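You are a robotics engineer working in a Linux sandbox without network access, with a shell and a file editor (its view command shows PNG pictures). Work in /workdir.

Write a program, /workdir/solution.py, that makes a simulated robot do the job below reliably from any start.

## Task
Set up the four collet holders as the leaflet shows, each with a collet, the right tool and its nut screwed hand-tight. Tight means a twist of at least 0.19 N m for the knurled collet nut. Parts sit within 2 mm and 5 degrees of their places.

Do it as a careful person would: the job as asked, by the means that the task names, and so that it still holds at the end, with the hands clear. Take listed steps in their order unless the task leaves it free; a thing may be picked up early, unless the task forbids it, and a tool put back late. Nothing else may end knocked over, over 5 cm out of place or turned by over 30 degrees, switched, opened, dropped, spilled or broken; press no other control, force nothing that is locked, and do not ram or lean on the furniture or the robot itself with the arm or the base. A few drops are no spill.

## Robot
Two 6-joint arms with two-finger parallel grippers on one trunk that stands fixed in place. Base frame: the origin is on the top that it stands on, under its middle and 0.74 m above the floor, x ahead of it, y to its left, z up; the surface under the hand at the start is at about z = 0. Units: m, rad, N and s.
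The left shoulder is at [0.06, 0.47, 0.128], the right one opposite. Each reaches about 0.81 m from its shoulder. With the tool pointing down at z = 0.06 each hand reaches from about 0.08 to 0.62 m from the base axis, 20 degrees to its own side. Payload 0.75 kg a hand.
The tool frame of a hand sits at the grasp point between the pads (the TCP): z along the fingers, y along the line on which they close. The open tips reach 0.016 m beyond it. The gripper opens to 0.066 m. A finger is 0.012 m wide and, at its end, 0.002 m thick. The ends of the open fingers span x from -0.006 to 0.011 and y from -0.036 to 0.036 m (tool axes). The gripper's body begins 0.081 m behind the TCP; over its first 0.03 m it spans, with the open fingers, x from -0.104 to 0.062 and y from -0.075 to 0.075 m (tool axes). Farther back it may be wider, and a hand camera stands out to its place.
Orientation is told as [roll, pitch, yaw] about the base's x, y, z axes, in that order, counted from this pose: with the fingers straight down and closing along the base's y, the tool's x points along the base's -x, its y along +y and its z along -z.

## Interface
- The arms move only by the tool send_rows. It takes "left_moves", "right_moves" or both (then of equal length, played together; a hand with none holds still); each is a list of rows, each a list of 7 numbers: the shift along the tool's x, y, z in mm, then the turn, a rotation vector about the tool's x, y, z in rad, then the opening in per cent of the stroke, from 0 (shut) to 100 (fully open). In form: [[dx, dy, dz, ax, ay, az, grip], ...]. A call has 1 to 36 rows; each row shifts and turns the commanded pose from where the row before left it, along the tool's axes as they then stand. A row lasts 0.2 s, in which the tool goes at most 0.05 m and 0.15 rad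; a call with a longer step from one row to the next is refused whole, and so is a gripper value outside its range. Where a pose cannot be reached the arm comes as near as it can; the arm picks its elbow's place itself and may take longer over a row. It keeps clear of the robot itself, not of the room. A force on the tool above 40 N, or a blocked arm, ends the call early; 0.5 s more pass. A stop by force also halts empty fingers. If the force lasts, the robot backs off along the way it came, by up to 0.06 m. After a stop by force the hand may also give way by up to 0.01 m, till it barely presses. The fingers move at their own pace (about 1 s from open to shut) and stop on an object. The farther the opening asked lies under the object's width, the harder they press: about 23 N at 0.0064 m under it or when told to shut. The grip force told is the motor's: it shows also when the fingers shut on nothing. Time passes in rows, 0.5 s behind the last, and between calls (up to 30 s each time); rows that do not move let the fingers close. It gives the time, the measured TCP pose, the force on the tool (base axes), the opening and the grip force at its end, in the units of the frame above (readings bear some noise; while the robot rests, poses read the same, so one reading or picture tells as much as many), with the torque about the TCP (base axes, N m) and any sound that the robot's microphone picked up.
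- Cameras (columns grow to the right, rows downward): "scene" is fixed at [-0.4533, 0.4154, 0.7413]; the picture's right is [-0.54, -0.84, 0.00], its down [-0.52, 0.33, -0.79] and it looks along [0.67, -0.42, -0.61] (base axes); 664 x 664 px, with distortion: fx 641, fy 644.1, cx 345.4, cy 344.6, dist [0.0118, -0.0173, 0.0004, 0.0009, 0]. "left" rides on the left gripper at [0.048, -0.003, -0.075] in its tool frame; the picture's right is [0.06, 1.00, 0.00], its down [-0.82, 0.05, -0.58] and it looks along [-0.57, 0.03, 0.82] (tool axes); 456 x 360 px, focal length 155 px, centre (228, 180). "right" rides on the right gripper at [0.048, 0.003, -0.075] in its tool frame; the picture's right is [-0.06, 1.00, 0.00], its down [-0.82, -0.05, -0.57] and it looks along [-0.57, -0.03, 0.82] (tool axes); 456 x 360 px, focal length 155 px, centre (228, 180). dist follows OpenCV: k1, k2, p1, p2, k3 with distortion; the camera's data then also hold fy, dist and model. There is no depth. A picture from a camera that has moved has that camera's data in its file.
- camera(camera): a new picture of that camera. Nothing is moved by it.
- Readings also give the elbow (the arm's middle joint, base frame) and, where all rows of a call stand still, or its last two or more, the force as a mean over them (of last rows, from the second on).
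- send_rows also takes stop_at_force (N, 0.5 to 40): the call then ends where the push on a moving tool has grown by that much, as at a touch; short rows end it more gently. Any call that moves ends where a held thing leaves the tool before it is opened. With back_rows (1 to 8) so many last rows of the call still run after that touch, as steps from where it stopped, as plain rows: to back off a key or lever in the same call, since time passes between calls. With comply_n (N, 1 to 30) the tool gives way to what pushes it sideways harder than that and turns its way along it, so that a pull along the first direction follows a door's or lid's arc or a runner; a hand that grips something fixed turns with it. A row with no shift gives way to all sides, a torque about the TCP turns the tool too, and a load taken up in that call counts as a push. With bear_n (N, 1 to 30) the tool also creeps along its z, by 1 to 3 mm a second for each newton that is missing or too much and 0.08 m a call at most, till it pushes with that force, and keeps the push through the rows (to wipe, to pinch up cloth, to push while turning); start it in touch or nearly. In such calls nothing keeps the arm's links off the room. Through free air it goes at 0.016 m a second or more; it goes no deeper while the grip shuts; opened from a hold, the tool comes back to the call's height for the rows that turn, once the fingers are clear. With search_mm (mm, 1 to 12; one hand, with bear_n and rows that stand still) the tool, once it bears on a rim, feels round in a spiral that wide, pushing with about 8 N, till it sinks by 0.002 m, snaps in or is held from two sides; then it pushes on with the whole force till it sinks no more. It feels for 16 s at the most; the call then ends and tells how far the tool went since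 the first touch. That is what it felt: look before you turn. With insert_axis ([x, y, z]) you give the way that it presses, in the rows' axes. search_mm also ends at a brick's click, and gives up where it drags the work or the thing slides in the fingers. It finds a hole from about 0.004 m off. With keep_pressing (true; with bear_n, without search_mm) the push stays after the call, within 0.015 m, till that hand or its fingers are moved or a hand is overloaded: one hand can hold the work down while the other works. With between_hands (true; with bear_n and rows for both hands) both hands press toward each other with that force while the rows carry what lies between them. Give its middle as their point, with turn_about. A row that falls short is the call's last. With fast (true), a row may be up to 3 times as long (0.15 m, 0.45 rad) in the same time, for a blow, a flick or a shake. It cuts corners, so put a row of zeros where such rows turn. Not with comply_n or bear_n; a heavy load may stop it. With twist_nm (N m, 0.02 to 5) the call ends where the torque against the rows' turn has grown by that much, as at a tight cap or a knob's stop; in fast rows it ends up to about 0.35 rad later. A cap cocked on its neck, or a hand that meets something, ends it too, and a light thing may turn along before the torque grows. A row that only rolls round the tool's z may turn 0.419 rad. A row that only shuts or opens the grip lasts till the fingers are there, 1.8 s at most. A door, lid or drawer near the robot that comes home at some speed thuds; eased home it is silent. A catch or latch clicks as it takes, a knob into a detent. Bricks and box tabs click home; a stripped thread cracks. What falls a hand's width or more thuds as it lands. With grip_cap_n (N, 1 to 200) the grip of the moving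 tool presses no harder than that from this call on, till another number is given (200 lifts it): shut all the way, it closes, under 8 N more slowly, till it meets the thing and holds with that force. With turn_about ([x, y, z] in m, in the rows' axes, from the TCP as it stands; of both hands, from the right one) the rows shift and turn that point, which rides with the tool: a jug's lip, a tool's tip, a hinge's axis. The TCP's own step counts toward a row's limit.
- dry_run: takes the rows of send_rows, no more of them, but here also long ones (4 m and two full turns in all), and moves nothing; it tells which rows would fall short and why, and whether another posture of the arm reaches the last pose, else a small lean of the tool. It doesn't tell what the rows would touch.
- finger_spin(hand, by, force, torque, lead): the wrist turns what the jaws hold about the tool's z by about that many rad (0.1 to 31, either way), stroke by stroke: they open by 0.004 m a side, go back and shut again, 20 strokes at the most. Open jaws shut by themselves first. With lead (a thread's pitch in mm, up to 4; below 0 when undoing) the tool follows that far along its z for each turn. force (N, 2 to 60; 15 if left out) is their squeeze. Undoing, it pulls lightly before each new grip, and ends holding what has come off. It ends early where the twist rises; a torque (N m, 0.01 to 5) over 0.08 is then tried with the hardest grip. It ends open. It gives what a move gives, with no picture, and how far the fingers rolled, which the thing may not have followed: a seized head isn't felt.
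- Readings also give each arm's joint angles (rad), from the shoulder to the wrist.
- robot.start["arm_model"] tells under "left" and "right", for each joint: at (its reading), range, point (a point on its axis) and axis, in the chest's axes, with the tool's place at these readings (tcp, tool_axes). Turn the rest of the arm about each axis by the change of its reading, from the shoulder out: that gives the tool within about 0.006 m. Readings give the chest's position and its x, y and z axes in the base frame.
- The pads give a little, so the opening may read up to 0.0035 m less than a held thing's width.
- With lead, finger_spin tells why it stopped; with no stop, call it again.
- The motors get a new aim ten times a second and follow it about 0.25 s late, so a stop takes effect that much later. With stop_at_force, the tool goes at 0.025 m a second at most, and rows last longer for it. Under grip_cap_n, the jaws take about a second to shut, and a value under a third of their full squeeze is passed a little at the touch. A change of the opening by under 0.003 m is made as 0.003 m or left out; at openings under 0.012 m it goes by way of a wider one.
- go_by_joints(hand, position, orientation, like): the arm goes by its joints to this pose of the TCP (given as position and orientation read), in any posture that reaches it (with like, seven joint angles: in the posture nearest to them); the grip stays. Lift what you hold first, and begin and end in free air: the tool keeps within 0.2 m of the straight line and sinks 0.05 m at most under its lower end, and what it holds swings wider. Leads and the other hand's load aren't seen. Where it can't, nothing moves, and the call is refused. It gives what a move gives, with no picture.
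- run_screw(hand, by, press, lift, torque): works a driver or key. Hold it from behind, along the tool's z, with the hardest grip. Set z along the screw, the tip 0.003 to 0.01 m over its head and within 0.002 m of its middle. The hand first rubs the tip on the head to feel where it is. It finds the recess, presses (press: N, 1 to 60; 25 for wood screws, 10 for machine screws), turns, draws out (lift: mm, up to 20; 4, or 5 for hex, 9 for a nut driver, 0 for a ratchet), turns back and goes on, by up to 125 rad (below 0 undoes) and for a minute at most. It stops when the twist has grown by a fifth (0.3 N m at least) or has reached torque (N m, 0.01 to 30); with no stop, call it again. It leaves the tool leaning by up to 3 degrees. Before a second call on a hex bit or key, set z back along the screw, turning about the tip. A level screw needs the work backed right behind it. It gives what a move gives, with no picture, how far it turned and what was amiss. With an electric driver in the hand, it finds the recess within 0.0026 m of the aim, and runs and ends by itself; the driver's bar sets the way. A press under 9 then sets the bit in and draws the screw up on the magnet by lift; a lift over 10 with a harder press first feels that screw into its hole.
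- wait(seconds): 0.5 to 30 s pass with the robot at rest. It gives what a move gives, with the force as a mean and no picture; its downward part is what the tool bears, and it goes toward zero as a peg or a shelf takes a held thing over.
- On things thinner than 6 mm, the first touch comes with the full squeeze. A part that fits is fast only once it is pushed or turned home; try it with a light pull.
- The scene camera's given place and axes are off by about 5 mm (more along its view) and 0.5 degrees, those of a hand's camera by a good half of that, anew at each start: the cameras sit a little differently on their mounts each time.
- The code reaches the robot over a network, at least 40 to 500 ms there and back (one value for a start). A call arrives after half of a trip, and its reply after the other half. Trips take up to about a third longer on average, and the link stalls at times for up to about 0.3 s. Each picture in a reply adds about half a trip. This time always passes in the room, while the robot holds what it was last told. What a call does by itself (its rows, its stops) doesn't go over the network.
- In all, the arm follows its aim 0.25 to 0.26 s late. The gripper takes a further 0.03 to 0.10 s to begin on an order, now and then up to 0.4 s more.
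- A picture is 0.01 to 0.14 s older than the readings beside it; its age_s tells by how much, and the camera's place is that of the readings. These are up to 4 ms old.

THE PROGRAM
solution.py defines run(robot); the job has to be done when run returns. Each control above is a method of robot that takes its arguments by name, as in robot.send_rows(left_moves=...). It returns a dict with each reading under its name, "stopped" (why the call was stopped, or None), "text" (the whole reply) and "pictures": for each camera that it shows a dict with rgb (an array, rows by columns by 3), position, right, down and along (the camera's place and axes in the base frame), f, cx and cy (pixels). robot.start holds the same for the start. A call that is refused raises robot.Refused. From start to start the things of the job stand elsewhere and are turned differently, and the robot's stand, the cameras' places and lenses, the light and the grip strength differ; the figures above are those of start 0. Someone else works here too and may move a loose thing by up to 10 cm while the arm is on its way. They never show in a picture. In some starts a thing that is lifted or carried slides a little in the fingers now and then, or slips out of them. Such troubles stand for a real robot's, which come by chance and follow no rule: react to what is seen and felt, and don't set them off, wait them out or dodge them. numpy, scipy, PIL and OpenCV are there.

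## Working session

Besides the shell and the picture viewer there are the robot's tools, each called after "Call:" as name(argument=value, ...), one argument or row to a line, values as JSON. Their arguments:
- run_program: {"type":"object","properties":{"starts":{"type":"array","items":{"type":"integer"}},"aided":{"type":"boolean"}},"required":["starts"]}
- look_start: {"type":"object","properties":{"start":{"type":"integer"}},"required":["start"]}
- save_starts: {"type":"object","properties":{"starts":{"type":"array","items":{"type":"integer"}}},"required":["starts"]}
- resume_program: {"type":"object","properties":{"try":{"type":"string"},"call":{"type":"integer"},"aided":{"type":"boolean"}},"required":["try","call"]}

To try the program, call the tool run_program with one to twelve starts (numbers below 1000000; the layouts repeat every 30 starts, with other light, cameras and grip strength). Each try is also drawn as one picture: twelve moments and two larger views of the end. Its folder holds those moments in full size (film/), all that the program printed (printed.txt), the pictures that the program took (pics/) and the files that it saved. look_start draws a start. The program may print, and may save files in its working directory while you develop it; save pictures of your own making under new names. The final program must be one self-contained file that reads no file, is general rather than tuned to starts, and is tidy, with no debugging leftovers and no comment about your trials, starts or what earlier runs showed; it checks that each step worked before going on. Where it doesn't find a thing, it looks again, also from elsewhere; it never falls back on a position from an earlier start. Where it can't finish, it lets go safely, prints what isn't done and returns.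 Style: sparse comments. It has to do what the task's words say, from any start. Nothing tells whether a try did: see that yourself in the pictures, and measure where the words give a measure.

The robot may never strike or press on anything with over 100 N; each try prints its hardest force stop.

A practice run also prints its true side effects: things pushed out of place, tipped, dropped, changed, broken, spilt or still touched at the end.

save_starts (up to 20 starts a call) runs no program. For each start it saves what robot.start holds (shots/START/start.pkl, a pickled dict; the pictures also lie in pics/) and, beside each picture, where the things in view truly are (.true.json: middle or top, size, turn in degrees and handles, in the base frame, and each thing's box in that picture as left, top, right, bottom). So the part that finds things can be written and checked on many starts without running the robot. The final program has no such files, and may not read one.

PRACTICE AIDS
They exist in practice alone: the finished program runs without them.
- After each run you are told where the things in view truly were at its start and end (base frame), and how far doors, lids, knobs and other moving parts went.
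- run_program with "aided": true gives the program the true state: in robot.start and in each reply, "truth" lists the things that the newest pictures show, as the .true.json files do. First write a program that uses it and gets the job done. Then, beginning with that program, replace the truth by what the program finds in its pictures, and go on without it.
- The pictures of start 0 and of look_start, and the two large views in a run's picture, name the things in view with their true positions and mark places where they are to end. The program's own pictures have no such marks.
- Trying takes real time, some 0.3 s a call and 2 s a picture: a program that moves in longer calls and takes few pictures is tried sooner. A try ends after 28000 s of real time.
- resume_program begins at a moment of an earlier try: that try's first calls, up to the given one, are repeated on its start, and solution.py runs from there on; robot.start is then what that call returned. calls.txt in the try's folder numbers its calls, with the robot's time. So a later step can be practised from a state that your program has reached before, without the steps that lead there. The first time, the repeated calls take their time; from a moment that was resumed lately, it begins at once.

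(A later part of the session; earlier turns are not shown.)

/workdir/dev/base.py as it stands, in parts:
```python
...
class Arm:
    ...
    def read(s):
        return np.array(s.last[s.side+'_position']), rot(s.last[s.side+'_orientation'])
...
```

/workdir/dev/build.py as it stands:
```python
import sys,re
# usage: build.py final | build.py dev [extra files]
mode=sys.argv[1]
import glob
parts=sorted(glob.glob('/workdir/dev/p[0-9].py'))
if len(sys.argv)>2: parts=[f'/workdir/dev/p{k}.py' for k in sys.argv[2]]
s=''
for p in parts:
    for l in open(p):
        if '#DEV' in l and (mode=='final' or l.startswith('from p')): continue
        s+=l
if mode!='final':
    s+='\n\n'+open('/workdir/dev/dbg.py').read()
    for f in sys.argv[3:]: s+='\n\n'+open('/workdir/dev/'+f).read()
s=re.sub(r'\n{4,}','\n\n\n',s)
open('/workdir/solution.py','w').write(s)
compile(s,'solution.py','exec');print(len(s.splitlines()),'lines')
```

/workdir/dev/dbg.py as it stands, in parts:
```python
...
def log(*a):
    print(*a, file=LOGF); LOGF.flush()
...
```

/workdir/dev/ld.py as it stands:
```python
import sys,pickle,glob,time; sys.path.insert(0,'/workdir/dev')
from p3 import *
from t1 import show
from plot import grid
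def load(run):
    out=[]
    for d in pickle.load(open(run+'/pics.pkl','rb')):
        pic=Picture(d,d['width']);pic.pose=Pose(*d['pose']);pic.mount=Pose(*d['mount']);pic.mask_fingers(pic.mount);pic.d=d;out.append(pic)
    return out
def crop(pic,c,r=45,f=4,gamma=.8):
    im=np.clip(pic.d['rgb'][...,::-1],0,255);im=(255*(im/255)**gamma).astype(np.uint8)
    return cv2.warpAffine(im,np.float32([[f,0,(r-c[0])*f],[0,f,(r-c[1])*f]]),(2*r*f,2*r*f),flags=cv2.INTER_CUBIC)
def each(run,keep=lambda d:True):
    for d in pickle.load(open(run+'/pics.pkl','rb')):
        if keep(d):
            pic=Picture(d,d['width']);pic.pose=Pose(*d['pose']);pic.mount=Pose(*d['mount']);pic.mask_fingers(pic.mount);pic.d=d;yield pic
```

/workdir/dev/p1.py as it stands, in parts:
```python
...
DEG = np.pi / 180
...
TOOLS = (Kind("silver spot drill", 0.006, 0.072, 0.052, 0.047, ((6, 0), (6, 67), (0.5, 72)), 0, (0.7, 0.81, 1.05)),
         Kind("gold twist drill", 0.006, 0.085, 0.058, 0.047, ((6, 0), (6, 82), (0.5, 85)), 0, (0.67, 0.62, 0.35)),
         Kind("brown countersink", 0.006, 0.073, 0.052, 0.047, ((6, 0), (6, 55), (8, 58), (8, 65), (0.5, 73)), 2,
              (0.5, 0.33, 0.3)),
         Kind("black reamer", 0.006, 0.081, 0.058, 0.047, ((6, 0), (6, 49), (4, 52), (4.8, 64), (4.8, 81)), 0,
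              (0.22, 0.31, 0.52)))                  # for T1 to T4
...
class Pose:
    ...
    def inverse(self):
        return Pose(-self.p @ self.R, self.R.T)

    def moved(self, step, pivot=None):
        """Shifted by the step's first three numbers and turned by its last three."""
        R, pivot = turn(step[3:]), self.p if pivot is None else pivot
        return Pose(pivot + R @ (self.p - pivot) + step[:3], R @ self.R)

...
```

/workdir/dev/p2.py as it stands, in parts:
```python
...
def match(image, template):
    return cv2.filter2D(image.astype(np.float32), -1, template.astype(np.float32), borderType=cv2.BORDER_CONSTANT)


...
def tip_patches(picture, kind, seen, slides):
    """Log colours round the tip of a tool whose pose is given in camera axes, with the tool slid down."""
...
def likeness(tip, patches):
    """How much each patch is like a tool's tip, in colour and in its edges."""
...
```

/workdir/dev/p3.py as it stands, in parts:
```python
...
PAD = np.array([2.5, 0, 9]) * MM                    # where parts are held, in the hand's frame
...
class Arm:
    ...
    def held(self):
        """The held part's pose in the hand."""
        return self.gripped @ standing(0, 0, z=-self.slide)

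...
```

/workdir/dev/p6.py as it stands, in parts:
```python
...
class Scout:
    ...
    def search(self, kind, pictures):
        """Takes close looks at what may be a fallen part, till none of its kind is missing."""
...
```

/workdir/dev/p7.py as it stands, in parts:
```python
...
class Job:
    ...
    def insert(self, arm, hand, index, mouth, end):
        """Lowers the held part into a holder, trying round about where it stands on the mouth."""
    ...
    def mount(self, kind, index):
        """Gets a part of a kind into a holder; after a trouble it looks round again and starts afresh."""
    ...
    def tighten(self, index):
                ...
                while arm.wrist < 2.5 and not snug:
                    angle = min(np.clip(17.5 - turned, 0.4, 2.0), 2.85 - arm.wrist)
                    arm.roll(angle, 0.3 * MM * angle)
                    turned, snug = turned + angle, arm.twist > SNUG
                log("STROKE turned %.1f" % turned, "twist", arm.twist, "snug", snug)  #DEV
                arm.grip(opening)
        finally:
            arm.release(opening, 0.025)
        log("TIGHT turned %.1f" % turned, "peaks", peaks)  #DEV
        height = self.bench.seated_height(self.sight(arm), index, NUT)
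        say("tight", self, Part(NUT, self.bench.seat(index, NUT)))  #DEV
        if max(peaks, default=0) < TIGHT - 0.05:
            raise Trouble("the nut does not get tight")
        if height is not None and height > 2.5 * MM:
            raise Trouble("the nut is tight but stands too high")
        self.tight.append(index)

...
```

Call:
run_program(
  starts=[6,23,30,40,42,43,44,45,47,52,55,57],
  aided=true,
)

```text
start 6: the program ran to its end; ended at 1201 s after 772 calls; force stops 0; side effects: none; picture: runs/022_start6/film.png
truly, at the start (base frame, m): collet middle [0.108, 0.279, 0.027], turned -88.0 degrees; spot drill middle [0.251, -0.264, 0.043], turned -100.0 degrees; collet middle [-0.056, 0.165, 0.017], turned 88.0 degrees; twist drill middle [0.188, -0.307, 0.05], turned -60.0 degrees; collet middle [0.337, 0.194, 0.017], turned 72.0 degrees; countersink middle [0.241, -0.317, 0.044], turned -20.0 degrees; collet middle [0.164, 0.227, 0.027], turned -37.0 degrees; reamer middle [0.198, -0.254, 0.048], turned 20.0 degrees; knurled collet nut middle [-0.02, 0.092, 0.012], turned 97.0 degrees; knurled collet nut middle [0.105, 0.026, 0.012], turned -64.0 degrees; knurled collet nut middle [0.02, -0.112, 0.012], turned 117.0 degrees; knurled collet nut middle [0.052, -0.2, 0.012], turned -151.0 degrees; leaflet middle [0.462, -0.1, 0.133], turned -102.0 degrees; collet block middle [0.136, 0.253, 0.01], turned -88.0 degrees; tool block middle [0.22, -0.285, 0.016], turned -100.0 degrees
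truly, at the end (base frame, m): collet middle [0.185, 0.12, 0.072], turned -30.0 degrees; spot drill middle [0.185, 0.12, 0.083], turned -113.0 degrees; collet middle [0.185, -0.12, 0.072], turned 165.0 degrees; twist drill middle [0.185, 0.04, 0.09], turned -90.0 degrees; countersink middle [0.185, -0.039, 0.084], turned -41.0 degrees; collet middle [0.185, 0.04, 0.072], turned 23.0 degrees; reamer middle [0.185, -0.12, 0.088], turned -23.0 degrees; knurled collet nut middle [0.185, 0.12, 0.08], turned 102.0 degrees; knurled collet nut middle [0.185, 0.04, 0.08], turned 117.0 degrees; knurled collet nut middle [0.185, -0.04, 0.08], turned 92.0 degrees; knurled collet nut middle [0.185, -0.12, 0.08], turned 133.0 degrees; tool block middle [0.219, -0.286, 0.016], turned -100.0 degrees; collet block middle [0.136, 0.253, 0.01], turned -88.0 degrees; leaflet middle [0.462, -0.1, 0.133], turned -102.0 degrees
All four holders are set up.

start 23: the program ran to its end; ended at 942 s after 786 calls; force stops 0; side effects: none; picture: runs/022_start23/film.png
truly, at the start (base frame, m): collet middle [0.218, 0.318, 0.017], turned 33.0 degrees; spot drill middle [0.214, -0.153, 0.043], turned -89.0 degrees; collet middle [0.203, 0.229, 0.017], turned -178.0 degrees; twist drill middle [0.161, -0.208, 0.05], turned -49.0 degrees; collet middle [0.392, 0.351, 0.027], turned -20.0 degrees; countersink middle [0.215, -0.207, 0.044], turned -9.0 degrees; collet middle [0.423, 0.307, 0.027], turned -3.0 degrees; reamer middle [0.16, -0.154, 0.048], turned 31.0 degrees; knurled collet nut middle [0.188, 0.177, 0.012], turned 95.0 degrees; knurled collet nut middle [0.243, 0.053, 0.012], turned 24.0 degrees; knurled collet nut middle [0.26, -0.084, 0.012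], turned -106.0 degrees; knurled collet nut middle [0.131, -0.077, 0.012], turned -106.0 degrees; tool block middle [0.187, -0.18, 0.016], turned -89.0 degrees; collet block middle [0.386, 0.313, 0.01], turned -54.0 degrees; leaflet middle [0.619, 0.139, 0.133], turned -88.0 degrees
truly, at the end (base frame, m): collet middle [0.335, 0.09, 0.072], turned 61.0 degrees; spot drill middle [0.335, 0.17, 0.083], turned -27.0 degrees; collet middle [0.335, -0.07, 0.072], turned -132.0 degrees; twist drill middle [0.335, 0.09, 0.09], turned -93.0 degrees; countersink middle [0.335, 0.009, 0.084], turned -34.0 degrees; collet middle [0.335, 0.01, 0.072], turned 11.0 degrees; reamer middle [0.335, -0.07, 0.088], turned -28.0 degrees; knurled collet nut middle [0.335, 0.17, 0.08], turned 144.0 degrees; knurled collet nut middle [0.335, 0.09, 0.08], turned 158.0 degrees; knurled collet nut middle [0.335, -0.07, 0.08], turned 16.0 degrees; knurled collet nut middle [0.335, 0.01, 0.08], turned -54.0 degrees; collet block middle [0.386, 0.313, 0.01], turned -54.0 degrees; tool block middle [0.187, -0.18, 0.016], turned -89.0 degrees
All four holders are set up.

start 30: the program ran to its end; ended at 1095 s after 758 calls; force stops 0; side effects: none; picture: runs/022_start30/film.png
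truly, at the start (base frame, m): collet middle [0.176, 0.364, 0.027], turned -101.0 degrees; spot drill middle [0.307, -0.229, 0.043], turned -71.0 degrees; collet middle [0.121, 0.234, 0.017], turned -143.0 degrees; twist drill middle [0.274, -0.297, 0.05], turned -31.0 degrees; collet middle [0.364, 0.3, 0.017], turned -99.0 degrees; countersink middle [0.325, -0.28, 0.044], turned 9.0 degrees; collet middle [0.219, 0.301, 0.027], turned -50.0 degrees; reamer middle [0.256, -0.246, 0.048], turned 49.0 degrees; knurled collet nut middle [0.202, 0.113, 0.012], turned 52.0 degrees; knurled collet nut middle [0.12, 0.163, 0.012], turned 42.0 degrees; knurled collet nut middle [0.192, -0.033, 0.012], turned -76.0 degrees; knurled collet nut middle [0.093, -0.075, 0.012], turned -138.0 degrees; tool block middle [0.29, -0.263, 0.016], turned -71.0 degrees; collet block middle [0.197, 0.333, 0.01], turned -101.0 degrees
truly, at the end (base frame, m): collet middle [0.285, 0.17, 0.072], turned -67.0 degrees; spot drill middle [0.285, 0.17, 0.083], turned -14.0 degrees; collet middle [0.285, -0.07, 0.072], turned -99.0 degrees; twist drill middle [0.285, 0.09, 0.09], turned -47.0 degrees; collet middle [0.285, 0.01, 0.072], turned -150.0 degrees; countersink middle [0.285, 0.01, 0.084], turned -5.0 degrees; collet middle [0.285, 0.09, 0.072], turned -24.0 degrees; reamer middle [0.286, -0.07, 0.088], turned 4.0 degrees; knurled collet nut middle [0.285, 0.09, 0.08], turned -142.0 degrees; knurled collet nut middle [0.285, 0.17, 0.08], turned 96.0 degrees; knurled collet nut middle [0.285, 0.01, 0.08], turned 6.0 degrees; knurled collet nut middle [0.285, -0.07, 0.08], turned 89.0 degrees; collet block middle [0.197, 0.333, 0.01], turned -101.0 degrees; tool block middle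 [0.29, -0.263, 0.016], turned -71.0 degrees
All four holders are set up.

start 40: the program ran to its end; ended at 964 s after 751 calls; force stops 0; side effects: none; picture: runs/022_start40/film.png
truly, at the start (base frame, m): collet middle [0.103, 0.107, 0.017], turned -66.0 degrees; spot drill middle [0.342, -0.384, 0.043], turned -114.0 degrees; collet middle [0.126, 0.031, 0.017], turned 152.0 degrees; twist drill middle [0.271, -0.412, 0.05], turned -74.0 degrees; collet middle [0.452, 0.114, 0.017], turned -149.0 degrees; countersink middle [0.32, -0.434, 0.044], turned -34.0 degrees; collet middle [0.327, 0.153, 0.027], turned -39.0 degrees; reamer middle [0.293, -0.362, 0.048], turned 6.0 degrees; knurled collet nut middle [0.245, 0.037, 0.012], turned 32.0 degrees; knurled collet nut middle [0.162, -0.046, 0.012], turned -75.0 degrees; knurled collet nut middle [0.211, -0.161, 0.012], turned 180.0 degrees; knurled collet nut middle [0.256, -0.248, 0.012], turned 71.0 degrees; leaflet middle [0.535, -0.195, 0.133], turned -104.0 degrees; tool block middle [0.307, -0.398, 0.016], turned -114.0 degrees; collet block middle [0.3, 0.18, 0.01], turned -90.0 degrees
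truly, at the end (base frame, m): collet middle [0.335, -0.14, 0.072], turned -142.0 degrees; spot drill middle [0.335, 0.02, 0.083], turned -114.0 degrees; twist drill middle [0.335, -0.061, 0.09], turned -73.0 degrees; countersink middle [0.335, -0.141, 0.084], turned -35.0 degrees; collet middle [0.335, 0.02, 0.072], turned -6.0 degrees; reamer middle [0.335, -0.221, 0.088], turned -9.0 degrees; knurled collet nut middle [0.335, 0.02, 0.08], turned -165.0 degrees; knurled collet nut middle [0.335, -0.06, 0.08], turned -128.0 degrees; knurled collet nut middle [0.335, -0.14, 0.08], turned 120.0 degrees; knurled collet nut middle [0.335, -0.22, 0.08], turned -160.0 degrees; tool block middle [0.307, -0.398, 0.016], turned -114.0 degrees; collet block middle [0.3, 0.18, 0.01], turned -90.0 degrees; leaflet middle [0.535, -0.195, 0.133], turned -104.0 degrees
All four holders are set up.

start 42: the program ran to its end; ended at 778 s after 720 calls; force stops 0; side effects: none; picture: runs/022_start42/film.png
truly, at the start (base frame, m): collet middle [0.223, 0.257, 0.027], turned -90.0 degrees; spot drill middle [0.333, -0.301, 0.043], turned -101.0 degrees; collet middle [0.199, 0.143, 0.017], turned 56.0 degrees; twist drill middle [0.269, -0.343, 0.05], turned -61.0 degrees; collet middle [0.393, 0.224, 0.017], turned 61.0 degrees; countersink middle [0.322, -0.354, 0.044], turned -21.0 degrees; collet middle [0.277, 0.203, 0.027], turned -39.0 degrees; reamer middle [0.28, -0.29, 0.048], turned 19.0 degrees; knurled collet nut middle [0.083, 0.078, 0.012], turned 25.0 degrees; knurled collet nut middle [0.147, -0.003, 0.012], turned -2.0 degrees; knurled collet nut middle [0.161, -0.066, 0.012], turned -171.0 degrees; knurled collet nut middle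 [0.166, -0.203, 0.012], turned 168.0 degrees; collet block middle [0.25, 0.23, 0.01], turned -90.0 degrees; leaflet middle [0.585, -0.093, 0.133], turned -83.0 degrees; tool block middle [0.301, -0.322, 0.016], turned -101.0 degrees
truly, at the end (base frame, m): collet middle [0.285, 0.07, 0.072], turned -38.0 degrees; spot drill middle [0.285, 0.07, 0.083], turned -87.0 degrees; collet middle [0.285, -0.17, 0.072], turned 1.0 degrees; twist drill middle [0.285, -0.01, 0.09], turned -78.0 degrees; collet middle [0.285, -0.01, 0.072], turned 78.0 degrees; countersink middle [0.285, -0.091, 0.084], turned -37.0 degrees; reamer middle [0.286, -0.17, 0.088], turned -11.0 degrees; knurled collet nut middle [0.285, 0.07, 0.08], turned 91.0 degrees; knurled collet nut middle [0.285, -0.01, 0.08], turned -91.0 degrees; knurled collet nut middle [0.285, -0.09, 0.08], turned 74.0 degrees; knurled collet nut middle [0.285, -0.17, 0.08], turned 93.0 degrees; tool block middle [0.301, -0.322, 0.016], turned -101.0 degrees; collet block middle [0.25, 0.23, 0.01], turned -90.0 degrees
All four holders are set up.

start 43: the program ran to its end; ended at 1231 s after 816 calls; force stops 0; side effects: none; picture: runs/022_start43/film.png
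truly, at the start (base frame, m): collet middle [0.191, 0.303, 0.027], turned -77.0 degrees; spot drill middle [0.251, -0.245, 0.043], turned -89.0 degrees; collet middle [0.36, 0.176, 0.017], turned 152.0 degrees; twist drill middle [0.198, -0.3, 0.05], turned -49.0 degrees; collet middle [0.397, 0.339, 0.017], turned 55.0 degrees; countersink middle [0.252, -0.299, 0.044], turned -9.0 degrees; collet middle [0.437, 0.102, 0.017], turned 32.0 degrees; reamer middle [0.197, -0.246, 0.048], turned 31.0 degrees; knurled collet nut middle [0.228, 0.15, 0.012], turned -123.0 degrees; knurled collet nut middle [0.178, 0.007, 0.012], turned -168.0 degrees; knurled collet nut middle [0.227, -0.078, 0.012], turned 49.0 degrees; knurled collet nut middle [0.135, -0.136, 0.012], turned 16.0 degrees; tool block middle [0.225, -0.273, 0.016], turned -89.0 degrees; collet block middle [0.223, 0.283, 0.01], turned -77.0 degrees; leaflet middle [0.615, 0.097, 0.133], turned -104.0 degrees
truly, at the end (base frame, m): collet middle [0.335, 0.039, 0.072], turned -46.0 degrees; spot drill middle [0.335, 0.12, 0.083], turned -164.0 degrees; collet middle [0.335, -0.04, 0.072], turned -120.0 degrees; twist drill middle [0.335, 0.039, 0.09], turned 173.0 degrees; collet middle [0.335, 0.12, 0.072], turned 60.0 degrees; countersink middle [0.335, -0.04, 0.084], turned -41.0 degrees; collet middle [0.335, -0.12, 0.072], turned 81.0 degrees; reamer middle [0.335, -0.12, 0.088], turned -15.0 degrees; knurled collet nut middle [0.335, 0.12, 0.08], turned -39.0 degrees; knurled collet nut middle [0.335, 0.04, 0.08], turned -104.0 degrees; knurled collet nut middle [0.335, -0.04, 0.08], turned -139.0 degrees; knurled collet nut middle [0.335, -0.12, 0.08], turned -42.0 degrees; tool block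 middle [0.225, -0.273, 0.016], turned -89.0 degrees; collet block middle [0.223, 0.283, 0.01], turned -77.0 degrees
T3: the collet is not where it was
All four holders are set up.

start 44: the program ran to its end; ended at 1234 s after 965 calls; force stops 0; side effects: none; picture: runs/022_start44/film.png
truly, at the start (base frame, m): collet middle [0.376, 0.186, 0.027], turned -119.0 degrees; spot drill middle [0.431, -0.331, 0.043], turned -112.0 degrees; collet middle [0.097, 0.042, 0.017], turned -48.0 degrees; twist drill middle [0.361, -0.362, 0.05], turned -72.0 degrees; collet middle [0.29, 0.16, 0.017], turned 176.0 degrees; countersink middle [0.411, -0.381, 0.044], turned -32.0 degrees; collet middle [0.397, 0.112, 0.027], turned -68.0 degrees; reamer middle [0.381, -0.311, 0.048], turned 8.0 degrees; knurled collet nut middle [0.242, 0.042, 0.012], turned 148.0 degrees; knurled collet nut middle [0.23, -0.037, 0.012], turned -43.0 degrees; knurled collet nut middle [0.122, -0.097, 0.012], turned 174.0 degrees; knurled collet nut middle [0.138, -0.258, 0.012], turned -46.0 degrees; collet block middle [0.386, 0.149, 0.01], turned -119.0 degrees; leaflet middle [0.576, 0.031, 0.133], turned -87.0 degrees; tool block middle [0.396, -0.346, 0.016], turned -112.0 degrees
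truly, at the end (base frame, m): collet middle [0.335, 0.02, 0.072], turned -90.0 degrees; spot drill middle [0.335, 0.02, 0.083], turned -110.0 degrees; collet middle [0.335, -0.22, 0.072], turned -118.0 degrees; twist drill middle [0.335, -0.06, 0.09], turned -70.0 degrees; collet middle [0.335, -0.06, 0.072], turned -139.0 degrees; countersink middle [0.335, -0.14, 0.084], turned 133.0 degrees; collet middle [0.335, -0.14, 0.072], turned -33.0 degrees; reamer middle [0.335, -0.22, 0.088], turned -6.0 degrees; knurled collet nut middle [0.335, 0.02, 0.08], turned 172.0 degrees; knurled collet nut middle [0.335, -0.06, 0.08], turned 139.0 degrees; knurled collet nut middle [0.335, -0.14, 0.08], turned 136.0 degrees; knurled collet nut middle [0.335, -0.22, 0.08], turned -99.0 degrees; tool block middle [0.396, -0.347, 0.016], turned -112.0 degrees; collet block middle [0.386, 0.149, 0.01], turned -119.0 degrees
T3: the brown countersink does not go in
All four holders are set up.

start 45: the program ran to its end; ended at 1138 s after 803 calls; force stops 0; side effects: none; picture: runs/022_start45/film.png
truly, at the start (base frame, m): collet middle [0.247, 0.241, 0.027], turned -110.0 degrees; spot drill middle [0.346, -0.409, 0.043], turned -110.0 degrees; collet middle [0.161, 0.085, 0.017], turned -68.0 degrees; twist drill middle [0.277, -0.441, 0.05], turned -70.0 degrees; collet middle [0.298, 0.223, 0.027], turned -76.0 degrees; countersink middle [0.328, -0.459, 0.044], turned -30.0 degrees; collet middle [0.28, 0.172, 0.027], turned -59.0 degrees; reamer middle [0.295, -0.39, 0.048], turned 10.0 degrees; knurled collet nut middle [0.216, 0.004, 0.012], turned -175.0 degrees; knurled collet nut middle [0.247, -0.077, 0.012], turned -23.0 degrees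; knurled collet nut middle [0.127, -0.063, 0.012], turned -174.0 degrees; knurled collet nut middle [0.236, -0.172, 0.012], turned -116.0 degrees; collet block middle [0.263, 0.207, 0.01], turned -110.0 degrees; leaflet middle [0.564, -0.022, 0.133], turned -80.0 degrees; tool block middle [0.311, -0.425, 0.016], turned -110.0 degrees
truly, at the end (base frame, m): collet middle [0.335, 0.02, 0.072], turned -87.0 degrees; spot drill middle [0.335, 0.02, 0.083], turned -110.0 degrees; collet middle [0.335, -0.22, 0.072], turned -127.0 degrees; twist drill middle [0.335, -0.06, 0.09], turned -67.0 degrees; collet middle [0.335, -0.06, 0.072], turned -43.0 degrees; countersink middle [0.335, -0.14, 0.084], turned -16.0 degrees; reamer middle [0.335, -0.22, 0.088], turned -2.0 degrees; knurled collet nut middle [0.335, 0.02, 0.08], turned -115.0 degrees; knurled collet nut middle [0.335, -0.14, 0.08], turned 115.0 degrees; knurled collet nut middle [0.335, -0.06, 0.08], turned -150.0 degrees; knurled collet nut middle [0.335, -0.22, 0.08], turned 69.0 degrees; tool block middle [0.311, -0.425, 0.016], turned -110.0 degrees; collet block middle [0.263, 0.207, 0.01], turned -110.0 degrees
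All four holders are set up.

start 47: the program ran to its end; ended at 1165 s after 791 calls; force stops 0; side effects: none; picture: runs/022_start47/film.png
truly, at the start (base frame, m): collet middle [0.195, 0.289, 0.027], turned -103.0 degrees; spot drill middle [0.192, -0.273, 0.043], turned -66.0 degrees; collet middle [0.193, 0.125, 0.017], turned -173.0 degrees; twist drill middle [0.165, -0.344, 0.05], turned -26.0 degrees; collet middle [0.42, 0.232, 0.017], turned 135.0 degrees; countersink middle [0.214, -0.322, 0.044], turned 14.0 degrees; collet middle [0.325, 0.213, 0.017], turned -89.0 degrees; reamer middle [0.143, -0.295, 0.048], turned 54.0 degrees; knurled collet nut middle [0.113, 0.037, 0.012], turned -166.0 degrees; knurled collet nut middle [0.184, 0.004, 0.012], turned -175.0 degrees; knurled collet nut middle [0.155, -0.093, 0.012], turned 39.0 degrees; knurled collet nut middle [0.124, -0.174, 0.012], turned -44.0 degrees; leaflet middle [0.471, -0.1, 0.133], turned -92.0 degrees; collet block middle [0.215, 0.257, 0.01], turned -103.0 degrees; tool block middle [0.179, -0.309, 0.016], turned -66.0 degrees
truly, at the end (base frame, m): collet middle [0.285, 0.07, 0.072], turned -60.0 degrees; spot drill middle [0.285, 0.07, 0.083], turned 53.0 degrees; collet middle [0.285, -0.17, 0.072], turned 122.0 degrees; twist drill middle [0.285, -0.01, 0.09], turned -59.0 degrees; collet middle [0.285, -0.01, 0.072], turned 120.0 degrees; countersink middle [0.285, -0.09, 0.084], turned -17.0 degrees; collet middle [0.285, -0.09, 0.072], turned -73.0 degrees; reamer middle [0.285, -0.17, 0.088], turned 9.0 degrees; knurled collet nut middle [0.285, 0.07, 0.08], turned -160.0 degrees; knurled collet nut middle [0.285, -0.01, 0.08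], turned 70.0 degrees; knurled collet nut middle [0.285, -0.09, 0.08], turned -72.0 degrees; knurled collet nut middle [0.285, -0.17, 0.08], turned -158.0 degrees; tool block middle [0.179, -0.309, 0.016], turned -66.0 degrees; collet block middle [0.215, 0.257, 0.01], turned -103.0 degrees; leaflet middle [0.471, -0.1, 0.133], turned -92.0 degrees
All four holders are set up.

start 52: the program ran to its end; ended at 1040 s after 837 calls; force stops 0; side effects: none; picture: runs/022_start52/film.png
truly, at the start (base frame, m): collet middle [0.248, 0.222, 0.027], turned -99.0 degrees; spot drill middle [0.327, -0.353, 0.043], turned -77.0 degrees; collet middle [0.082, 0.142, 0.017], turned 128.0 degrees; twist drill middle [0.287, -0.418, 0.05], turned -37.0 degrees; collet middle [0.302, 0.214, 0.027], turned -65.0 degrees; countersink middle [0.34, -0.405, 0.044], turned 3.0 degrees; collet middle [0.294, 0.16, 0.027], turned -48.0 degrees; reamer middle [0.275, -0.365, 0.048], turned 43.0 degrees; knurled collet nut middle [0.144, 0.068, 0.012], turned 164.0 degrees; knurled collet nut middle [0.142, -0.063, 0.012], turned 129.0 degrees; knurled collet nut middle [0.144, -0.143, 0.012], turned 41.0 degrees; knurled collet nut middle [0.088, -0.278, 0.012], turned 129.0 degrees; leaflet middle [0.522, -0.035, 0.133], turned -91.0 degrees; collet block middle [0.271, 0.191, 0.01], turned -99.0 degrees; tool block middle [0.307, -0.385, 0.016], turned -77.0 degrees
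truly, at the end (base frame, m): collet middle [0.235, 0.019, 0.072], turned -57.0 degrees; spot drill middle [0.235, 0.02, 0.083], turned -91.0 degrees; collet middle [0.235, -0.14, 0.072], turned 63.0 degrees; twist drill middle [0.236, -0.06, 0.09], turned -36.0 degrees; countersink middle [0.235, -0.14, 0.084], turned 3.0 degrees; collet middle [0.235, -0.22, 0.072], turned -109.0 degrees; reamer middle [0.235, -0.22, 0.088], turned -1.0 degrees; knurled collet nut middle [0.235, 0.02, 0.08], turned -36.0 degrees; knurled collet nut middle [0.235, -0.06, 0.08], turned -30.0 degrees; knurled collet nut middle [0.235, -0.14, 0.08], turned -73.0 degrees; knurled collet nut middle [0.235, -0.22, 0.08], turned 59.0 degrees; tool block middle [0.307, -0.385, 0.016], turned -76.0 degrees; collet block middle [0.271, 0.191, 0.01], turned -99.0 degrees
T4: the collet is not where it was
All four holders are set up.

start 55: the program ran to its end; ended at 816 s after 740 calls; force stops 0; side effects: none; picture: runs/022_start55/film.png
truly, at the start (base frame, m): collet middle [0.167, 0.287, 0.017], turned 167.0 degrees; spot drill middle [0.375, -0.349, 0.043], turned -107.0 degrees; collet middle [0.283, 0.174, 0.017], turned 86.0 degrees; twist drill middle [0.307, -0.384, 0.05], turned -67.0 degrees; collet middle [0.293, 0.258, 0.017], turned 20.0 degrees; countersink middle [0.359, -0.4, 0.044], turned -27.0 degrees; collet middle [0.333, 0.154, 0.017], turned -41.0 degrees; reamer middle [0.323, -0.333, 0.048], turned 13.0 degrees; knurled collet nut middle [0.177, 0.054, 0.012], turned 168.0 degrees; knurled collet nut middle [0.194, -0.132, 0.012], turned 61.0 degrees; knurled collet nut middle [0.089, -0.143, 0.012], turned 144.0 degrees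; knurled collet nut middle [0.146, -0.236, 0.012], turned -26.0 degrees; leaflet middle [0.492, 0.039, 0.133], turned -83.0 degrees; tool block middle [0.341, -0.366, 0.016], turned -107.0 degrees; collet block middle [0.178, 0.223, 0.01], turned -88.0 degrees
truly, at the end (base frame, m): collet middle [0.285, 0.07, 0.072], turned -120.0 degrees; spot drill middle [0.285, 0.07, 0.083], turned -79.0 degrees; collet middle [0.285, -0.09, 0.072], turned 120.0 degrees; twist drill middle [0.285, -0.01, 0.09], turned -65.0 degrees; collet middle [0.285, -0.01, 0.072], turned 28.0 degrees; countersink middle [0.285, -0.09, 0.084], turned -24.0 degrees; collet middle [0.285, -0.17, 0.072], turned -62.0 degrees; reamer middle [0.285, -0.17, 0.088], turned -2.0 degrees; knurled collet nut middle [0.285, 0.07, 0.08], turned -124.0 degrees; knurled collet nut middle [0.285, -0.01, 0.08], turned -96.0 degrees; knurled collet nut middle [0.285, -0.09, 0.08], turned 91.0 degrees; knurled collet nut middle [0.285, -0.17, 0.08], turned -87.0 degrees; tool block middle [0.341, -0.367, 0.016], turned -107.0 degrees; collet block middle [0.178, 0.223, 0.01], turned -88.0 degrees
All four holders are set up.

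start 57: the program ran to its end; ended at 1026 s after 742 calls; force stops 0; side effects: none; picture: runs/022_start57/film.png
truly, at the start (base frame, m): collet middle [0.174, 0.31, 0.027], turned -74.0 degrees; spot drill middle [0.251, -0.28, 0.043], turned -94.0 degrees; collet middle [0.378, 0.208, 0.017], turned 1.0 degrees; twist drill middle [0.194, -0.33, 0.05], turned -54.0 degrees; collet middle [0.444, 0.265, 0.017], turned -54.0 degrees; countersink middle [0.248, -0.334, 0.044], turned -14.0 degrees; collet middle [0.241, 0.273, 0.027], turned -23.0 degrees; reamer middle [0.197, -0.276, 0.048], turned 26.0 degrees; knurled collet nut middle [0.123, 0.093, 0.012], turned 160.0 degrees; knurled collet nut middle [0.209, 0.07, 0.012], turned -16.0 degrees; knurled collet nut middle [0.203, -0.031, 0.012], turned -50.0 degrees; knurled collet nut middle [0.181, -0.165, 0.012], turned -113.0 degrees; leaflet middle [0.575, -0.057, 0.133], turned -90.0 degrees; collet block middle [0.207, 0.292, 0.01], turned -74.0 degrees; tool block middle [0.223, -0.305, 0.016], turned -94.0 degrees
truly, at the end (base frame, m): collet middle [0.335, 0.119, 0.072], turned -29.0 degrees; spot drill middle [0.335, 0.12, 0.083], turned -132.0 degrees; collet middle [0.335, -0.12, 0.072], turned 15.0 degrees; twist drill middle [0.335, 0.04, 0.09], turned -84.0 degrees; collet middle [0.335, -0.04, 0.072], turned -37.0 degrees; countersink middle [0.335, -0.04, 0.084], turned -30.0 degrees; collet middle [0.336, 0.04, 0.072], turned 3.0 degrees; reamer middle [0.335, -0.12, 0.088], turned -19.0 degrees; knurled collet nut middle [0.335, 0.12, 0.08], turned -145.0 degrees; knurled collet nut middle [0.335, 0.04, 0.08], turned -13.0 degrees; knurled collet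 nut middle [0.335, -0.04, 0.08], turned -116.0 degrees; knurled collet nut middle [0.335, -0.12, 0.08], turned -171.0 degrees; tool block middle [0.223, -0.305, 0.016], turned -94.0 degrees; collet block middle [0.207, 0.292, 0.01], turned -74.0 degrees
All four holders are set up.
```

```bash
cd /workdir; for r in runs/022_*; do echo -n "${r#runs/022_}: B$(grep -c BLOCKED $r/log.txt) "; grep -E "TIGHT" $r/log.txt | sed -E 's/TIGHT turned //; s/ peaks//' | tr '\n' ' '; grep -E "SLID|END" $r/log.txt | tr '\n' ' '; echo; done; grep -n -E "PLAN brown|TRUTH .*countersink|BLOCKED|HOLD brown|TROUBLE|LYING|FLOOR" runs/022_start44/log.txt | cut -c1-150
```

```text
start23: B1 18.7 [0.37] 19.5 [0.38] 19.1 [0.4] 19.9 [0.37] END cpu 57 
start30: B0 18.7 [0.33, 0.36] 18.7 [0.35, 0.39] 18.7 [0.42] 20.3 [0.39] END cpu 56 
start40: B0 19.1 [0.41] 18.7 [0.29, 0.38] 19.1 [0.37] 19.9 [0.42] END cpu 57 
start42: B0 18.7 [0.32, 0.41] 19.1 [0.36] 19.9 [0.36] 19.1 [0.38] END cpu 52 
start43: B0 18.7 [0.36] 18.7 [0.36] 19.9 [0.4] 18.7 [0.48] END cpu 73 
start44: B9 19.9 [0.36] 19.1 [0.42] 18.7 [0.36] 18.7 [0.36] SLID brown countersink -3.3 END cpu 75 
start45: B1 19.1 [0.4] 29.9 [0.37] 19.9 [0.39] 18.7 [0.34, 0.4] END cpu 57 
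start47: B2 19.9 [0.34, 0.41] 24.7 [0.36] 19.9 [0.37] 19.9 [0.39] END cpu 57 
start52: B3 19.1 [0.37] 18.7 [0.36] 24.7 [0.5] 18.7 [0.36] END cpu 68 
start55: B2 18.7 [0.39] 18.7 [0.37] 18.7 [0.37] 19.1 [0.44] END cpu 55 
start57: B0 18.7 [0.36] 19.9 [0.38] 19.1 [0.27, 0.36] 18.7 [0.38] END cpu 56 
start6: B0 19.1 [0.37] 19.1 [0.37] 18.7 [0.44] 19.1 [0.6] END cpu 57 
109:TRUTH noted countersink centre-mine [-2.15 -0.14  0.3 ] tilt 0 mine 0 at [0.411, -0.381, 0.044]
403:PLAN brown countersink 2 right posture 0 stop None lean -0 at [ 412.91 -381.71    6.79] take [0.92 0.   0.  ] put [-34.69   0.     0.  ] gaps 40 1
406:TRUTH located 1 countersink centre-mine [-0.22  0.51 -0.15] tilt 0 mine 0 at [0.411, -0.381, 0.044]
411:TRUTH near countersink centre-mine [-0.54  0.38  0.16] tilt 0 mine 0 at [0.411, -0.381, 0.044]
414:TRUTH located countersink centre-mine [-0.25  0.7   0.54] tilt 0 mine 0 at [0.411, -0.381, 0.044]
418:TRUTH gripped countersink centre-mine [0.51 0.12 0.67] tilt 1 mine 0 at [0.412, -0.382, 0.044]
420:HOLD brown countersink 0.2 score 0.54
421:TRUTH lifted countersink centre-mine [-0.34  0.27  1.35] tilt 1 mine 0 at [0.409, -0.382, 0.086]
423:HOLD brown countersink 0.2 score 0.50
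424:TRUTH hold countersink centre-mine [-0.58  0.28 -1.17] tilt 2 mine 1 at [0.336, -0.137, 0.16]
430:HOLD brown countersink 0.2 score 0.51
431:TRUTH hold countersink centre-mine [-0.9   0.2  -1.17] tilt 2 mine 0 at [0.335, -0.139, 0.132]
439:TRUTH over countersink centre-mine [-0.37  0.83  0.47] tilt 2 mine 1 at [0.335, -0.138, 0.133]
449:BLOCKED at 0.08868554878647676
452:HOLD brown countersink -0.2 score 0.36
453:TRUTH hold countersink centre-mine [-0.14  0.35  0.61] tilt 3 mine 0 at [0.336, -0.139, 0.132]
459:TRUTH over countersink centre-mine [-1.12  0.7  -0.  ] tilt 3 mine 0 at [0.336, -0.139, 0.131]
469:BLOCKED at 0.0888748870280176
472:HOLD brown countersink -0.8 score 0.42
473:TRUTH hold countersink centre-mine [-1.57  0.06  0.9 ] tilt 2 mine 0 at [0.333, -0.14, 0.132]
479:TRUTH over countersink centre-mine [-1.84  1.01  0.92] tilt 2 mine 0 at [0.332, -0.14, 0.132]
489:BLOCKED at 0.08778582352337372
492:HOLD brown countersink -1.8 score 0.28
493:TRUTH hold countersink centre-mine [-2.15  0.44  0.78] tilt 5 mine 0 at [0.333, -0.137, 0.135]
498:TRUTH over countersink centre-mine [-2.62 -0.82  1.35] tilt 5 mine 0 at [0.332, -0.139, 0.132]
508:BLOCKED at 0.08767029664700488
511:HOLD brown countersink -1.8 score 0.16
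512:TRUTH hold countersink centre-mine [-2.96 -0.5   2.12] tilt 5 mine 0 at [0.334, -0.142, 0.135]
517:TRUTH over countersink centre-mine [-2.42 -0.64  0.64] tilt 5 mine 0 at [0.334, -0.143, 0.132]
527:BLOCKED at 0.08797094509705003
530:HOLD brown countersink -3.3 score 0.10
532:TRUTH hold countersink centre-mine [-3.25 -0.97 -2.96] tilt 8 mine 1 at [0.336, -0.14, 0.135]
540:TRUTH over countersink centre-mine [-3.03 -0.62 -2.53] tilt 8 mine 0 at [0.336, -0.141, 0.129]
550:BLOCKED at 0.08851471282336042
554:HOLD brown countersink -4.0 score 0.09
555:TRUTH hold countersink centre-mine [-3.71 -1.81 -1.48] tilt 10 mine 0 at [0.327, -0.142, 0.133]
563:TRUTH over countersink centre-mine [-4.93 -0.69 -1.14] tilt 11 mine 0 at [0.325, -0.14, 0.129]
573:BLOCKED at 0.09025077847970282
576:HOLD brown countersink -4.0 score -0.06
577:TRUTH hold countersink centre-mine [-4.54 -1.04 -1.05] tilt 11 mine 0 at [0.331, -0.142, 0.132]
585:TRUTH over countersink centre-mine [-4.5  -0.2  -1.27] tilt 11 mine 0 at [0.331, -0.14, 0.13]
595:BLOCKED at 0.09005229461151015
597:TROUBLE brown countersink 2 the brown countersink does not go in
733:LYING brown countersink score 0.84 [ 216. -162.    0.] -176.65350555813657
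734:TRUTH noted countersink centre-mine [-0.05  0.68 -0.27] tilt 88 mine 88 at [0.215, -0.16, 0.007]
736:PLAN brown countersink 2 right posture 1 stop None lean -46 at [ 216. -162.    0.] take [-62.7   0.  -42. ] put [129.19   0.    46.  ] gaps 14 15
749:FLOOR 4.0
752:TRUTH gripped countersink centre-mine [ 0.01 -0.28 -4.28] tilt 88 mine 88 at [0.215, -0.16, 0.007]
754:HOLD brown countersink 0.2 score 0.15
755:TRUTH lifted countersink centre-mine [-0.01  0.34 -2.79] tilt 87 mine 88 at [0.215, -0.163, 0.049]
758:HOLD brown countersink 0.2 score -0.09
759:TRUTH hold countersink centre-mine [-0.65 -0.33 -1.88] tilt 1 mine 0 at [0.332, -0.139, 0.154]
762:HOLD brown countersink 0.2 score -0.12
763:TRUTH hold countersink centre-mine [-0.43 -1.4  -2.67] tilt 2 mine 0 at [0.334, -0.141, 0.13]
771:TRUTH over countersink centre-mine [-0.28  1.04 -0.73] tilt 2 mine 0 at [0.336, -0.139, 0.131]
790:HOLD brown countersink -0.2 score -0.20
791:TRUTH hold countersink centre-mine [-0.2   0.51 -1.91] tilt 1 mine 1 at [0.336, -0.14, 0.084]
801:TRUTH SEATED countersink centre-mine [-0.41 -0.    0.5 ] tilt 0 mine 0 at [0.335, -0.14, 0.084]
985:BLOCKED at 0.0786632915562206
```

```bash
cd /workdir && cat > dev/an11.py <<'E'
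import sys,re,glob
for run in sys.argv[1:]:
    cur=None;seq=[]
    for l in open(run+'/log.txt'):
        if l.startswith('PLAN'):
            cur=' '.join(re.match(r'PLAN (.*?) (\d) (\w+) posture (\d) stop \S+ lean (\S+)',l).groups());seq=[];hold=''
        if l.startswith('HOLD'): hold=re.search(r'(\S+) score',l).group(1)
        if l.startswith('TRUTH over'):
            m=re.search(r'\[(.*?)\] tilt (\d+)',l)
            if m: v=[float(x) for x in m.group(1).split()];seq.append('(%.1f,%.1f t%s h%s)'%(v[0],v[1],m.group(2),hold))
        if l.startswith('BLOCKED'): seq.append('B')
        if l.startswith(('ERR','TROUBLE')) and 'B' in seq: print(run[5:],cur,' '.join(seq),l[:3]);seq=[]
E
python3 dev/an11.py runs/019_* runs/020_* runs/022_* | cut -c1-260; cat runs/019_*/log.txt runs/020_*/log.txt runs/022_*/log.txt | grep -c -E "^ERR (sil|gol|bro|bla)"
```

```text
019_start16 brown countersink 2 right 0 10 (0.9,0.4 t1 h0.2) B (-0.5,1.0 t2 h0.2) B (0.5,0.2 t1 h0.0) ERR
019_start16 silver spot drill 0 right 0 45 (-1.8,1.3 t2 h-0.2) B (-0.9,0.3 t1 h-0.2) B (-1.6,0.7 t2 h-0.2) B (-1.0,-0.1 t1 h-0.2) ERR
019_start18 brown countersink 2 right 0 -0 (0.7,0.7 t3 h0.8) B (-0.3,0.4 t3 h-0.5) B (-0.6,0.6 t2 h-3.5) ERR
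019_start19 gold twist drill 1 right 0 10 (1.7,0.3 t1 h0.2) B (-0.5,0.1 t1 h0.2) B (0.6,0.3 t2 h0.5) ERR
019_start2 brown countersink 2 right 0 -0 (0.7,-0.2 t1 h0.0) B (-0.5,-1.2 t1 h0.0) B (0.6,-1.8 t4 h-0.5) B (-0.2,-1.9 t3 h-0.5) ERR
019_start28 black reamer 3 right 0 -0 (-4.8,-0.7 t1 h0.2) B (-5.6,-2.1 t4 h-3.8) B (-6.4,-1.4 t8 h-4.0) B (-6.6,-1.1 t13 h-2.0) ERR
019_start29 gold twist drill 1 right 0 10 (-0.3,-0.5 t0 h0.2) B (0.7,-0.6 t1 h0.0) B (-0.3,-1.0 t1 h0.0) ERR
019_start5 silver spot drill 0 right 0 30 (1.4,0.8 t1 h0.8) B (1.2,0.0 t2 h0.5) ERR
020_start21 black reamer 3 right 0 -0 (-0.0,-0.1 t1 h0.8) B (-0.6,-0.7 t1 h0.0) ERR
020_start23 brown countersink 2 right 0 10 (-0.7,0.3 t1 h0.2) B (-1.0,0.9 t2 h-0.5) ERR
020_start23 silver spot drill 0 left 0 30 (0.2,-0.2 t0 h0.2) B (0.2,-0.0 t1 h0.0) B (-0.3,-0.2 t1 h0.0) ERR
020_start23 gold twist drill 1 right 0 30 (-0.8,0.5 t0 h0.2) B (-0.1,-0.3 t1 h0.8) ERR
020_start46 brown countersink 2 right 0 10 (0.8,-0.1 t2 h0.2) B (0.5,-0.8 t2 h0.5) B (0.8,-0.9 t2 h0.0) ERR
020_start54 gold twist drill 1 right 0 -0 (1.2,-1.5 t0 h0.0) B (0.4,-0.5 t0 h-0.5) B (0.2,-1.0 t1 h-0.5) ERR
020_start6 silver spot drill 0 right 0 20 (1.8,-0.1 t1 h0.0) B (0.2,-1.0 t0 h0.0) ERR
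022_start23 nut 3 right 0 -10 (0.9,0.4 t1 h0.6) B (0.1,0.4 t1 h0.7) ERR
022_start44 brown countersink 2 right 0 -0 (-0.4,0.8 t2 h0.2) B (-1.1,0.7 t3 h-0.2) B (-1.8,1.0 t2 h-0.8) B (-2.6,-0.8 t5 h-1.8) B (-2.4,-0.6 t5 h-1.8) B (-3.0,-0.6 t8 h-3.3) B (-4.9,-0.7 t11 h-4.0) B (-4.5,-0.2 t11 h-4.0) B TRO
022_start44 nut 0 left 0 -0 (0.3,-0.2 t0 h0.1) B (1.1,0.1 t1 h0.3) ERR
022_start45 silver spot drill 0 right 0 10 (1.1,-0.8 t1 h0.0) B (0.9,-0.2 t1 h0.2) ERR
022_start47 gold twist drill 1 right 0 -0 (-0.6,-0.2 t2 h0.5) B (-1.3,-0.8 t2 h1.0) B (-1.0,-0.5 t2 h0.8) ERR
022_start52 brown countersink 2 right 0 -0 (0.7,0.1 t1 h0.2) B (0.6,-1.1 t3 h0.2) B (1.4,-1.2 t3 h-0.2) B (0.9,-1.4 t3 h-0.5) ERR
022_start55 brown countersink 2 right 0 -0 (0.6,-0.1 t2 h0.5) B (0.1,-0.5 t1 h0.2) B (-0.3,-0.7 t1 h0.0) ERR
145
```

```bash
cd /workdir && cat > dev/t32.py <<'E'
import sys,re;sys.path.insert(0,'/workdir/dev')
from ld import *
SW=np.arange(-14,14.1,.25)*DEG
K={k.name:k for k in TOOLS}
for run in sys.argv[1:]:
    L=open(run+'/log.txt').read().split('PLAN ')
    segs=[]
    for seg in L[1:]:
        if 'BLOCKED' in seg and seg.split()[0] in('silver','gold','brown','black'):
            seg=re.split(r'\nERR|\nTROUBLE',seg)[0];a=seg.index('BLOCKED')
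            segs.append([int(re.findall(r'fit rack pic (\d+)',seg[:a])[-1])]+[int(n) for n in re.findall(r'fit rack pic (\d+)',seg[a:])])
    for ns in segs:
        out=[];tip=None
        for pic in each(run,lambda d:d['n'] in ns):
            name,p,R=pic.d['held'];kind=K[name]
            if tip is None: held=Pose(p,R);tip=tip_patches(pic,kind,pic.mount.inverse()@held,np.zeros(1))[0]
            P=np.vstack([tip_patches(pic,kind,pic.mount.inverse()@held.moved(np.r_[0,0,0,0,a,0],PAD),np.zeros(1)) for a in SW])
            s=likeness(tip,P);t=[t for t in pic.d['truth'] if t['name']==name.split(' ',1)[1]]
            out.append('%.2f(%.2f) t%s'%(SW[s.argmax()]/DEG,s.max(),t[0]['tilt'] if t else '?'))
        print(run[5:],name[:5],' | '.join(out))
E
OMP_NUM_THREADS=1 timeout 400 python3 dev/t32.py runs/019_start{2,16,18,28} runs/020_start{46,54} runs/022_start{44,47,52,55}
```

```text
019_start2 brown 0.00(0.75) t0 | 0.25(0.46) t1 | 1.50(0.22) t4 | 1.75(0.21) t3 | 0.50(0.21) t3
019_start16 brown 0.00(0.75) t1 | 0.75(0.60) t2 | 1.00(0.60) t1 | 1.75(0.35) t1
019_start16 silve 0.00(0.75) t1 | 9.25(0.56) t1 | 9.50(0.65) t2 | 2.50(0.55) t1 | 9.75(0.39) t1
019_start18 brown 0.00(0.75) t3 | 3.00(0.50) t3 | 12.75(0.45) t2 | 13.75(0.35) t2
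019_start28 black 0.00(0.75) t1 | 10.75(-0.17) t4 | 14.00(-0.32) t8 | 4.50(-0.44) t13 | -9.25(-0.40) t29
020_start46 brown 0.00(0.75) t2 | -0.25(0.60) t3 | 1.00(0.52) t2 | 1.75(0.27) t1
020_start54 gold  0.00(0.75) t1 | -0.25(0.22) t0 | 0.75(0.31) t1 | 1.00(0.19) t0
022_start44 brown 0.00(0.75) t2 | 1.00(0.35) t3 | 2.75(0.46) t2 | 5.00(0.22) t5 | 5.75(0.12) t5 | 9.50(0.01) t8 | 12.25(0.05) t10 | 11.75(0.00) t11
022_start47 gold  0.00(0.75) t1 | -0.25(0.45) t2 | 0.50(0.44) t1 | 0.00(0.31) t2
022_start52 brown 0.00(0.75) t1 | 0.25(0.42) t3 | 0.75(0.40) t3 | 2.25(0.38) t3 | 2.50(0.39) t2
022_start55 brown 0.00(0.75) t2 | 0.75(0.61) t1 | 1.50(0.49) t1 | 1.00(0.41) t3
```

```bash
cd /workdir && cat > dev/an12.py <<'E'
import sys,re,numpy as np
for run in sys.argv[1:]:
    t=open(run+'/log.txt').read();o=[]
    for seg in t.split('TIGHT turned')[:-1]:
        seg=seg[seg.rindex('FEELS nut'):] if 'FEELS nut' in seg else seg
        tw=[(float(w),float(x)) for w,x in re.findall(r' w (\S+) \S+ +tw (\S+)',seg)]
        g=[x for w,x in tw if w<.045 and w>.035]
        free=g[1:10];o.append('%.2f..%.2f>%s'%(min(free),max(free),','.join('%.2f'%x for x in g[-5:]).replace('0.','.')))
    print(run[9:],' | '.join(o).replace('0.','.'))
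E
python3 dev/an12.py runs/022_*; cat runs/020_*/log.txt runs/022_*/log.txt | grep -o -E "\{'[a-z].*" | grep -v "^{'camera" | cut -c1-80 | sort | uniq -c | sort -rn | head
```

```text
start23 -.01...10>.30,.30,.29,.34,.37 | -.07...08>.00,.16,.40,.06,.38 | .02...10>.08,.38,-.02,.29,.40 | -.05...09>.27,.15,.16,.34,.37
start30 -.02...08>.33,.02,.26,.31,.36 | -.05...11>.33,.31,.02,.34,.39 | .01...10>.27,.31,.32,.34,.42 | -.02...10>.10,.48,.02,.31,.39
start40 -.05...06>.07,.05,.22,.29,.41 | -.06...07>.01,.28,.35,.32,.38 | -.01...08>.13,.00,.09,.19,.37 | -.08...09>.17,.34,-.01,.25,.42
start42 -.06...09>.18,.28,-.07,.24,.41 | -.02...09>.12,.25,.28,.33,.36 | .01...08>.09,.35,.03,.34,.36 | -.04...11>.06,.22,.35,.04,.38
start43 .01...10>.03,.23,.32,.34,.36 | -.05...06>.29,.31,.34,.32,.36 | -.03...06>.09,.37,.05,.31,.40 | -.05...07>.04,.09,.41,.01,.48
start44 -.01...07>.03,.05,.33,-.02,.36 | -.04...06>.04,.32,-.04,.34,.42 | -.06...11>.04,.27,-.02,.31,.36 | -.07...07>.26,.25,.31,.33,.36
start45 -.04...09>.13,.37,.01,.26,.40 | -.03...07>.01,.29,.32,.34,.37 | .01...07>.17,.35,.04,.31,.39 | -.02...07>.11,.15,.00,.26,.40
start47 -.07...10>.12,-.04,.09,.28,.41 | -.02...08>.12,.40,.02,.30,.36 | -.03...07>.05,.25,-.03,.26,.37 | -.05...12>.30,.33,.35,.35,.39
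start52 -.01...09>.35,.00,.26,.35,.37 | .02...08>.02,.28,.27,.33,.36 | -.03...06>.18,.78,.04,.30,.50 | .01...08>.22,.29,.29,.35,.36
start55 -.03...12>.09,.26,.33,.32,.39 | -.01...07>.25,.01,.31,.30,.37 | -.01...09>.19,.10,.26,.34,.37 | -.02...10>.25,.14,.10,.32,.44
start57 -.01...09>.29,.08,.34,.35,.36 | -.03...09>.05,.40,.03,.30,.38 | -.02...07>.26,-.01,.32,.34,.36 | -.02...09>.28,.29,.29,.34,.38
start6 -.05...09>.15,.38,-.01,.20,.37 | -.06...08>.22,.45,-.03,.24,.37 | -.05...10>.26,.27,.34,.34,.44 | -.03...10>.17,.63,.04,.27,.60
```

```bash
cd /workdir && python3 dev/build.py final && python3 dev/unused.py && awk 'length>120' solution.py; grep -n -E "log\(|say\(|trace\(\"|keep\(|DEV|truth" solution.py; cp solution.py dev/final_v1.py
```

```text
1817 lines
unused ['COLDER', '__matmul__']
undefined set()
611:    shades = cv2.blur(np.log(picture.sample(picture.colour, strip[:, 3:-3])[0]), (1, 3))
619:    inner, outer = (np.log(picture.sample(picture.colour, frame.out(ring(NUT.height * UP, radius, 24)[:, :3]))[0])
633:    ratio = np.log(colour / other)
668:    return np.log(lookup(picture.colour, picture.pixels(points)) + 0.03)
```

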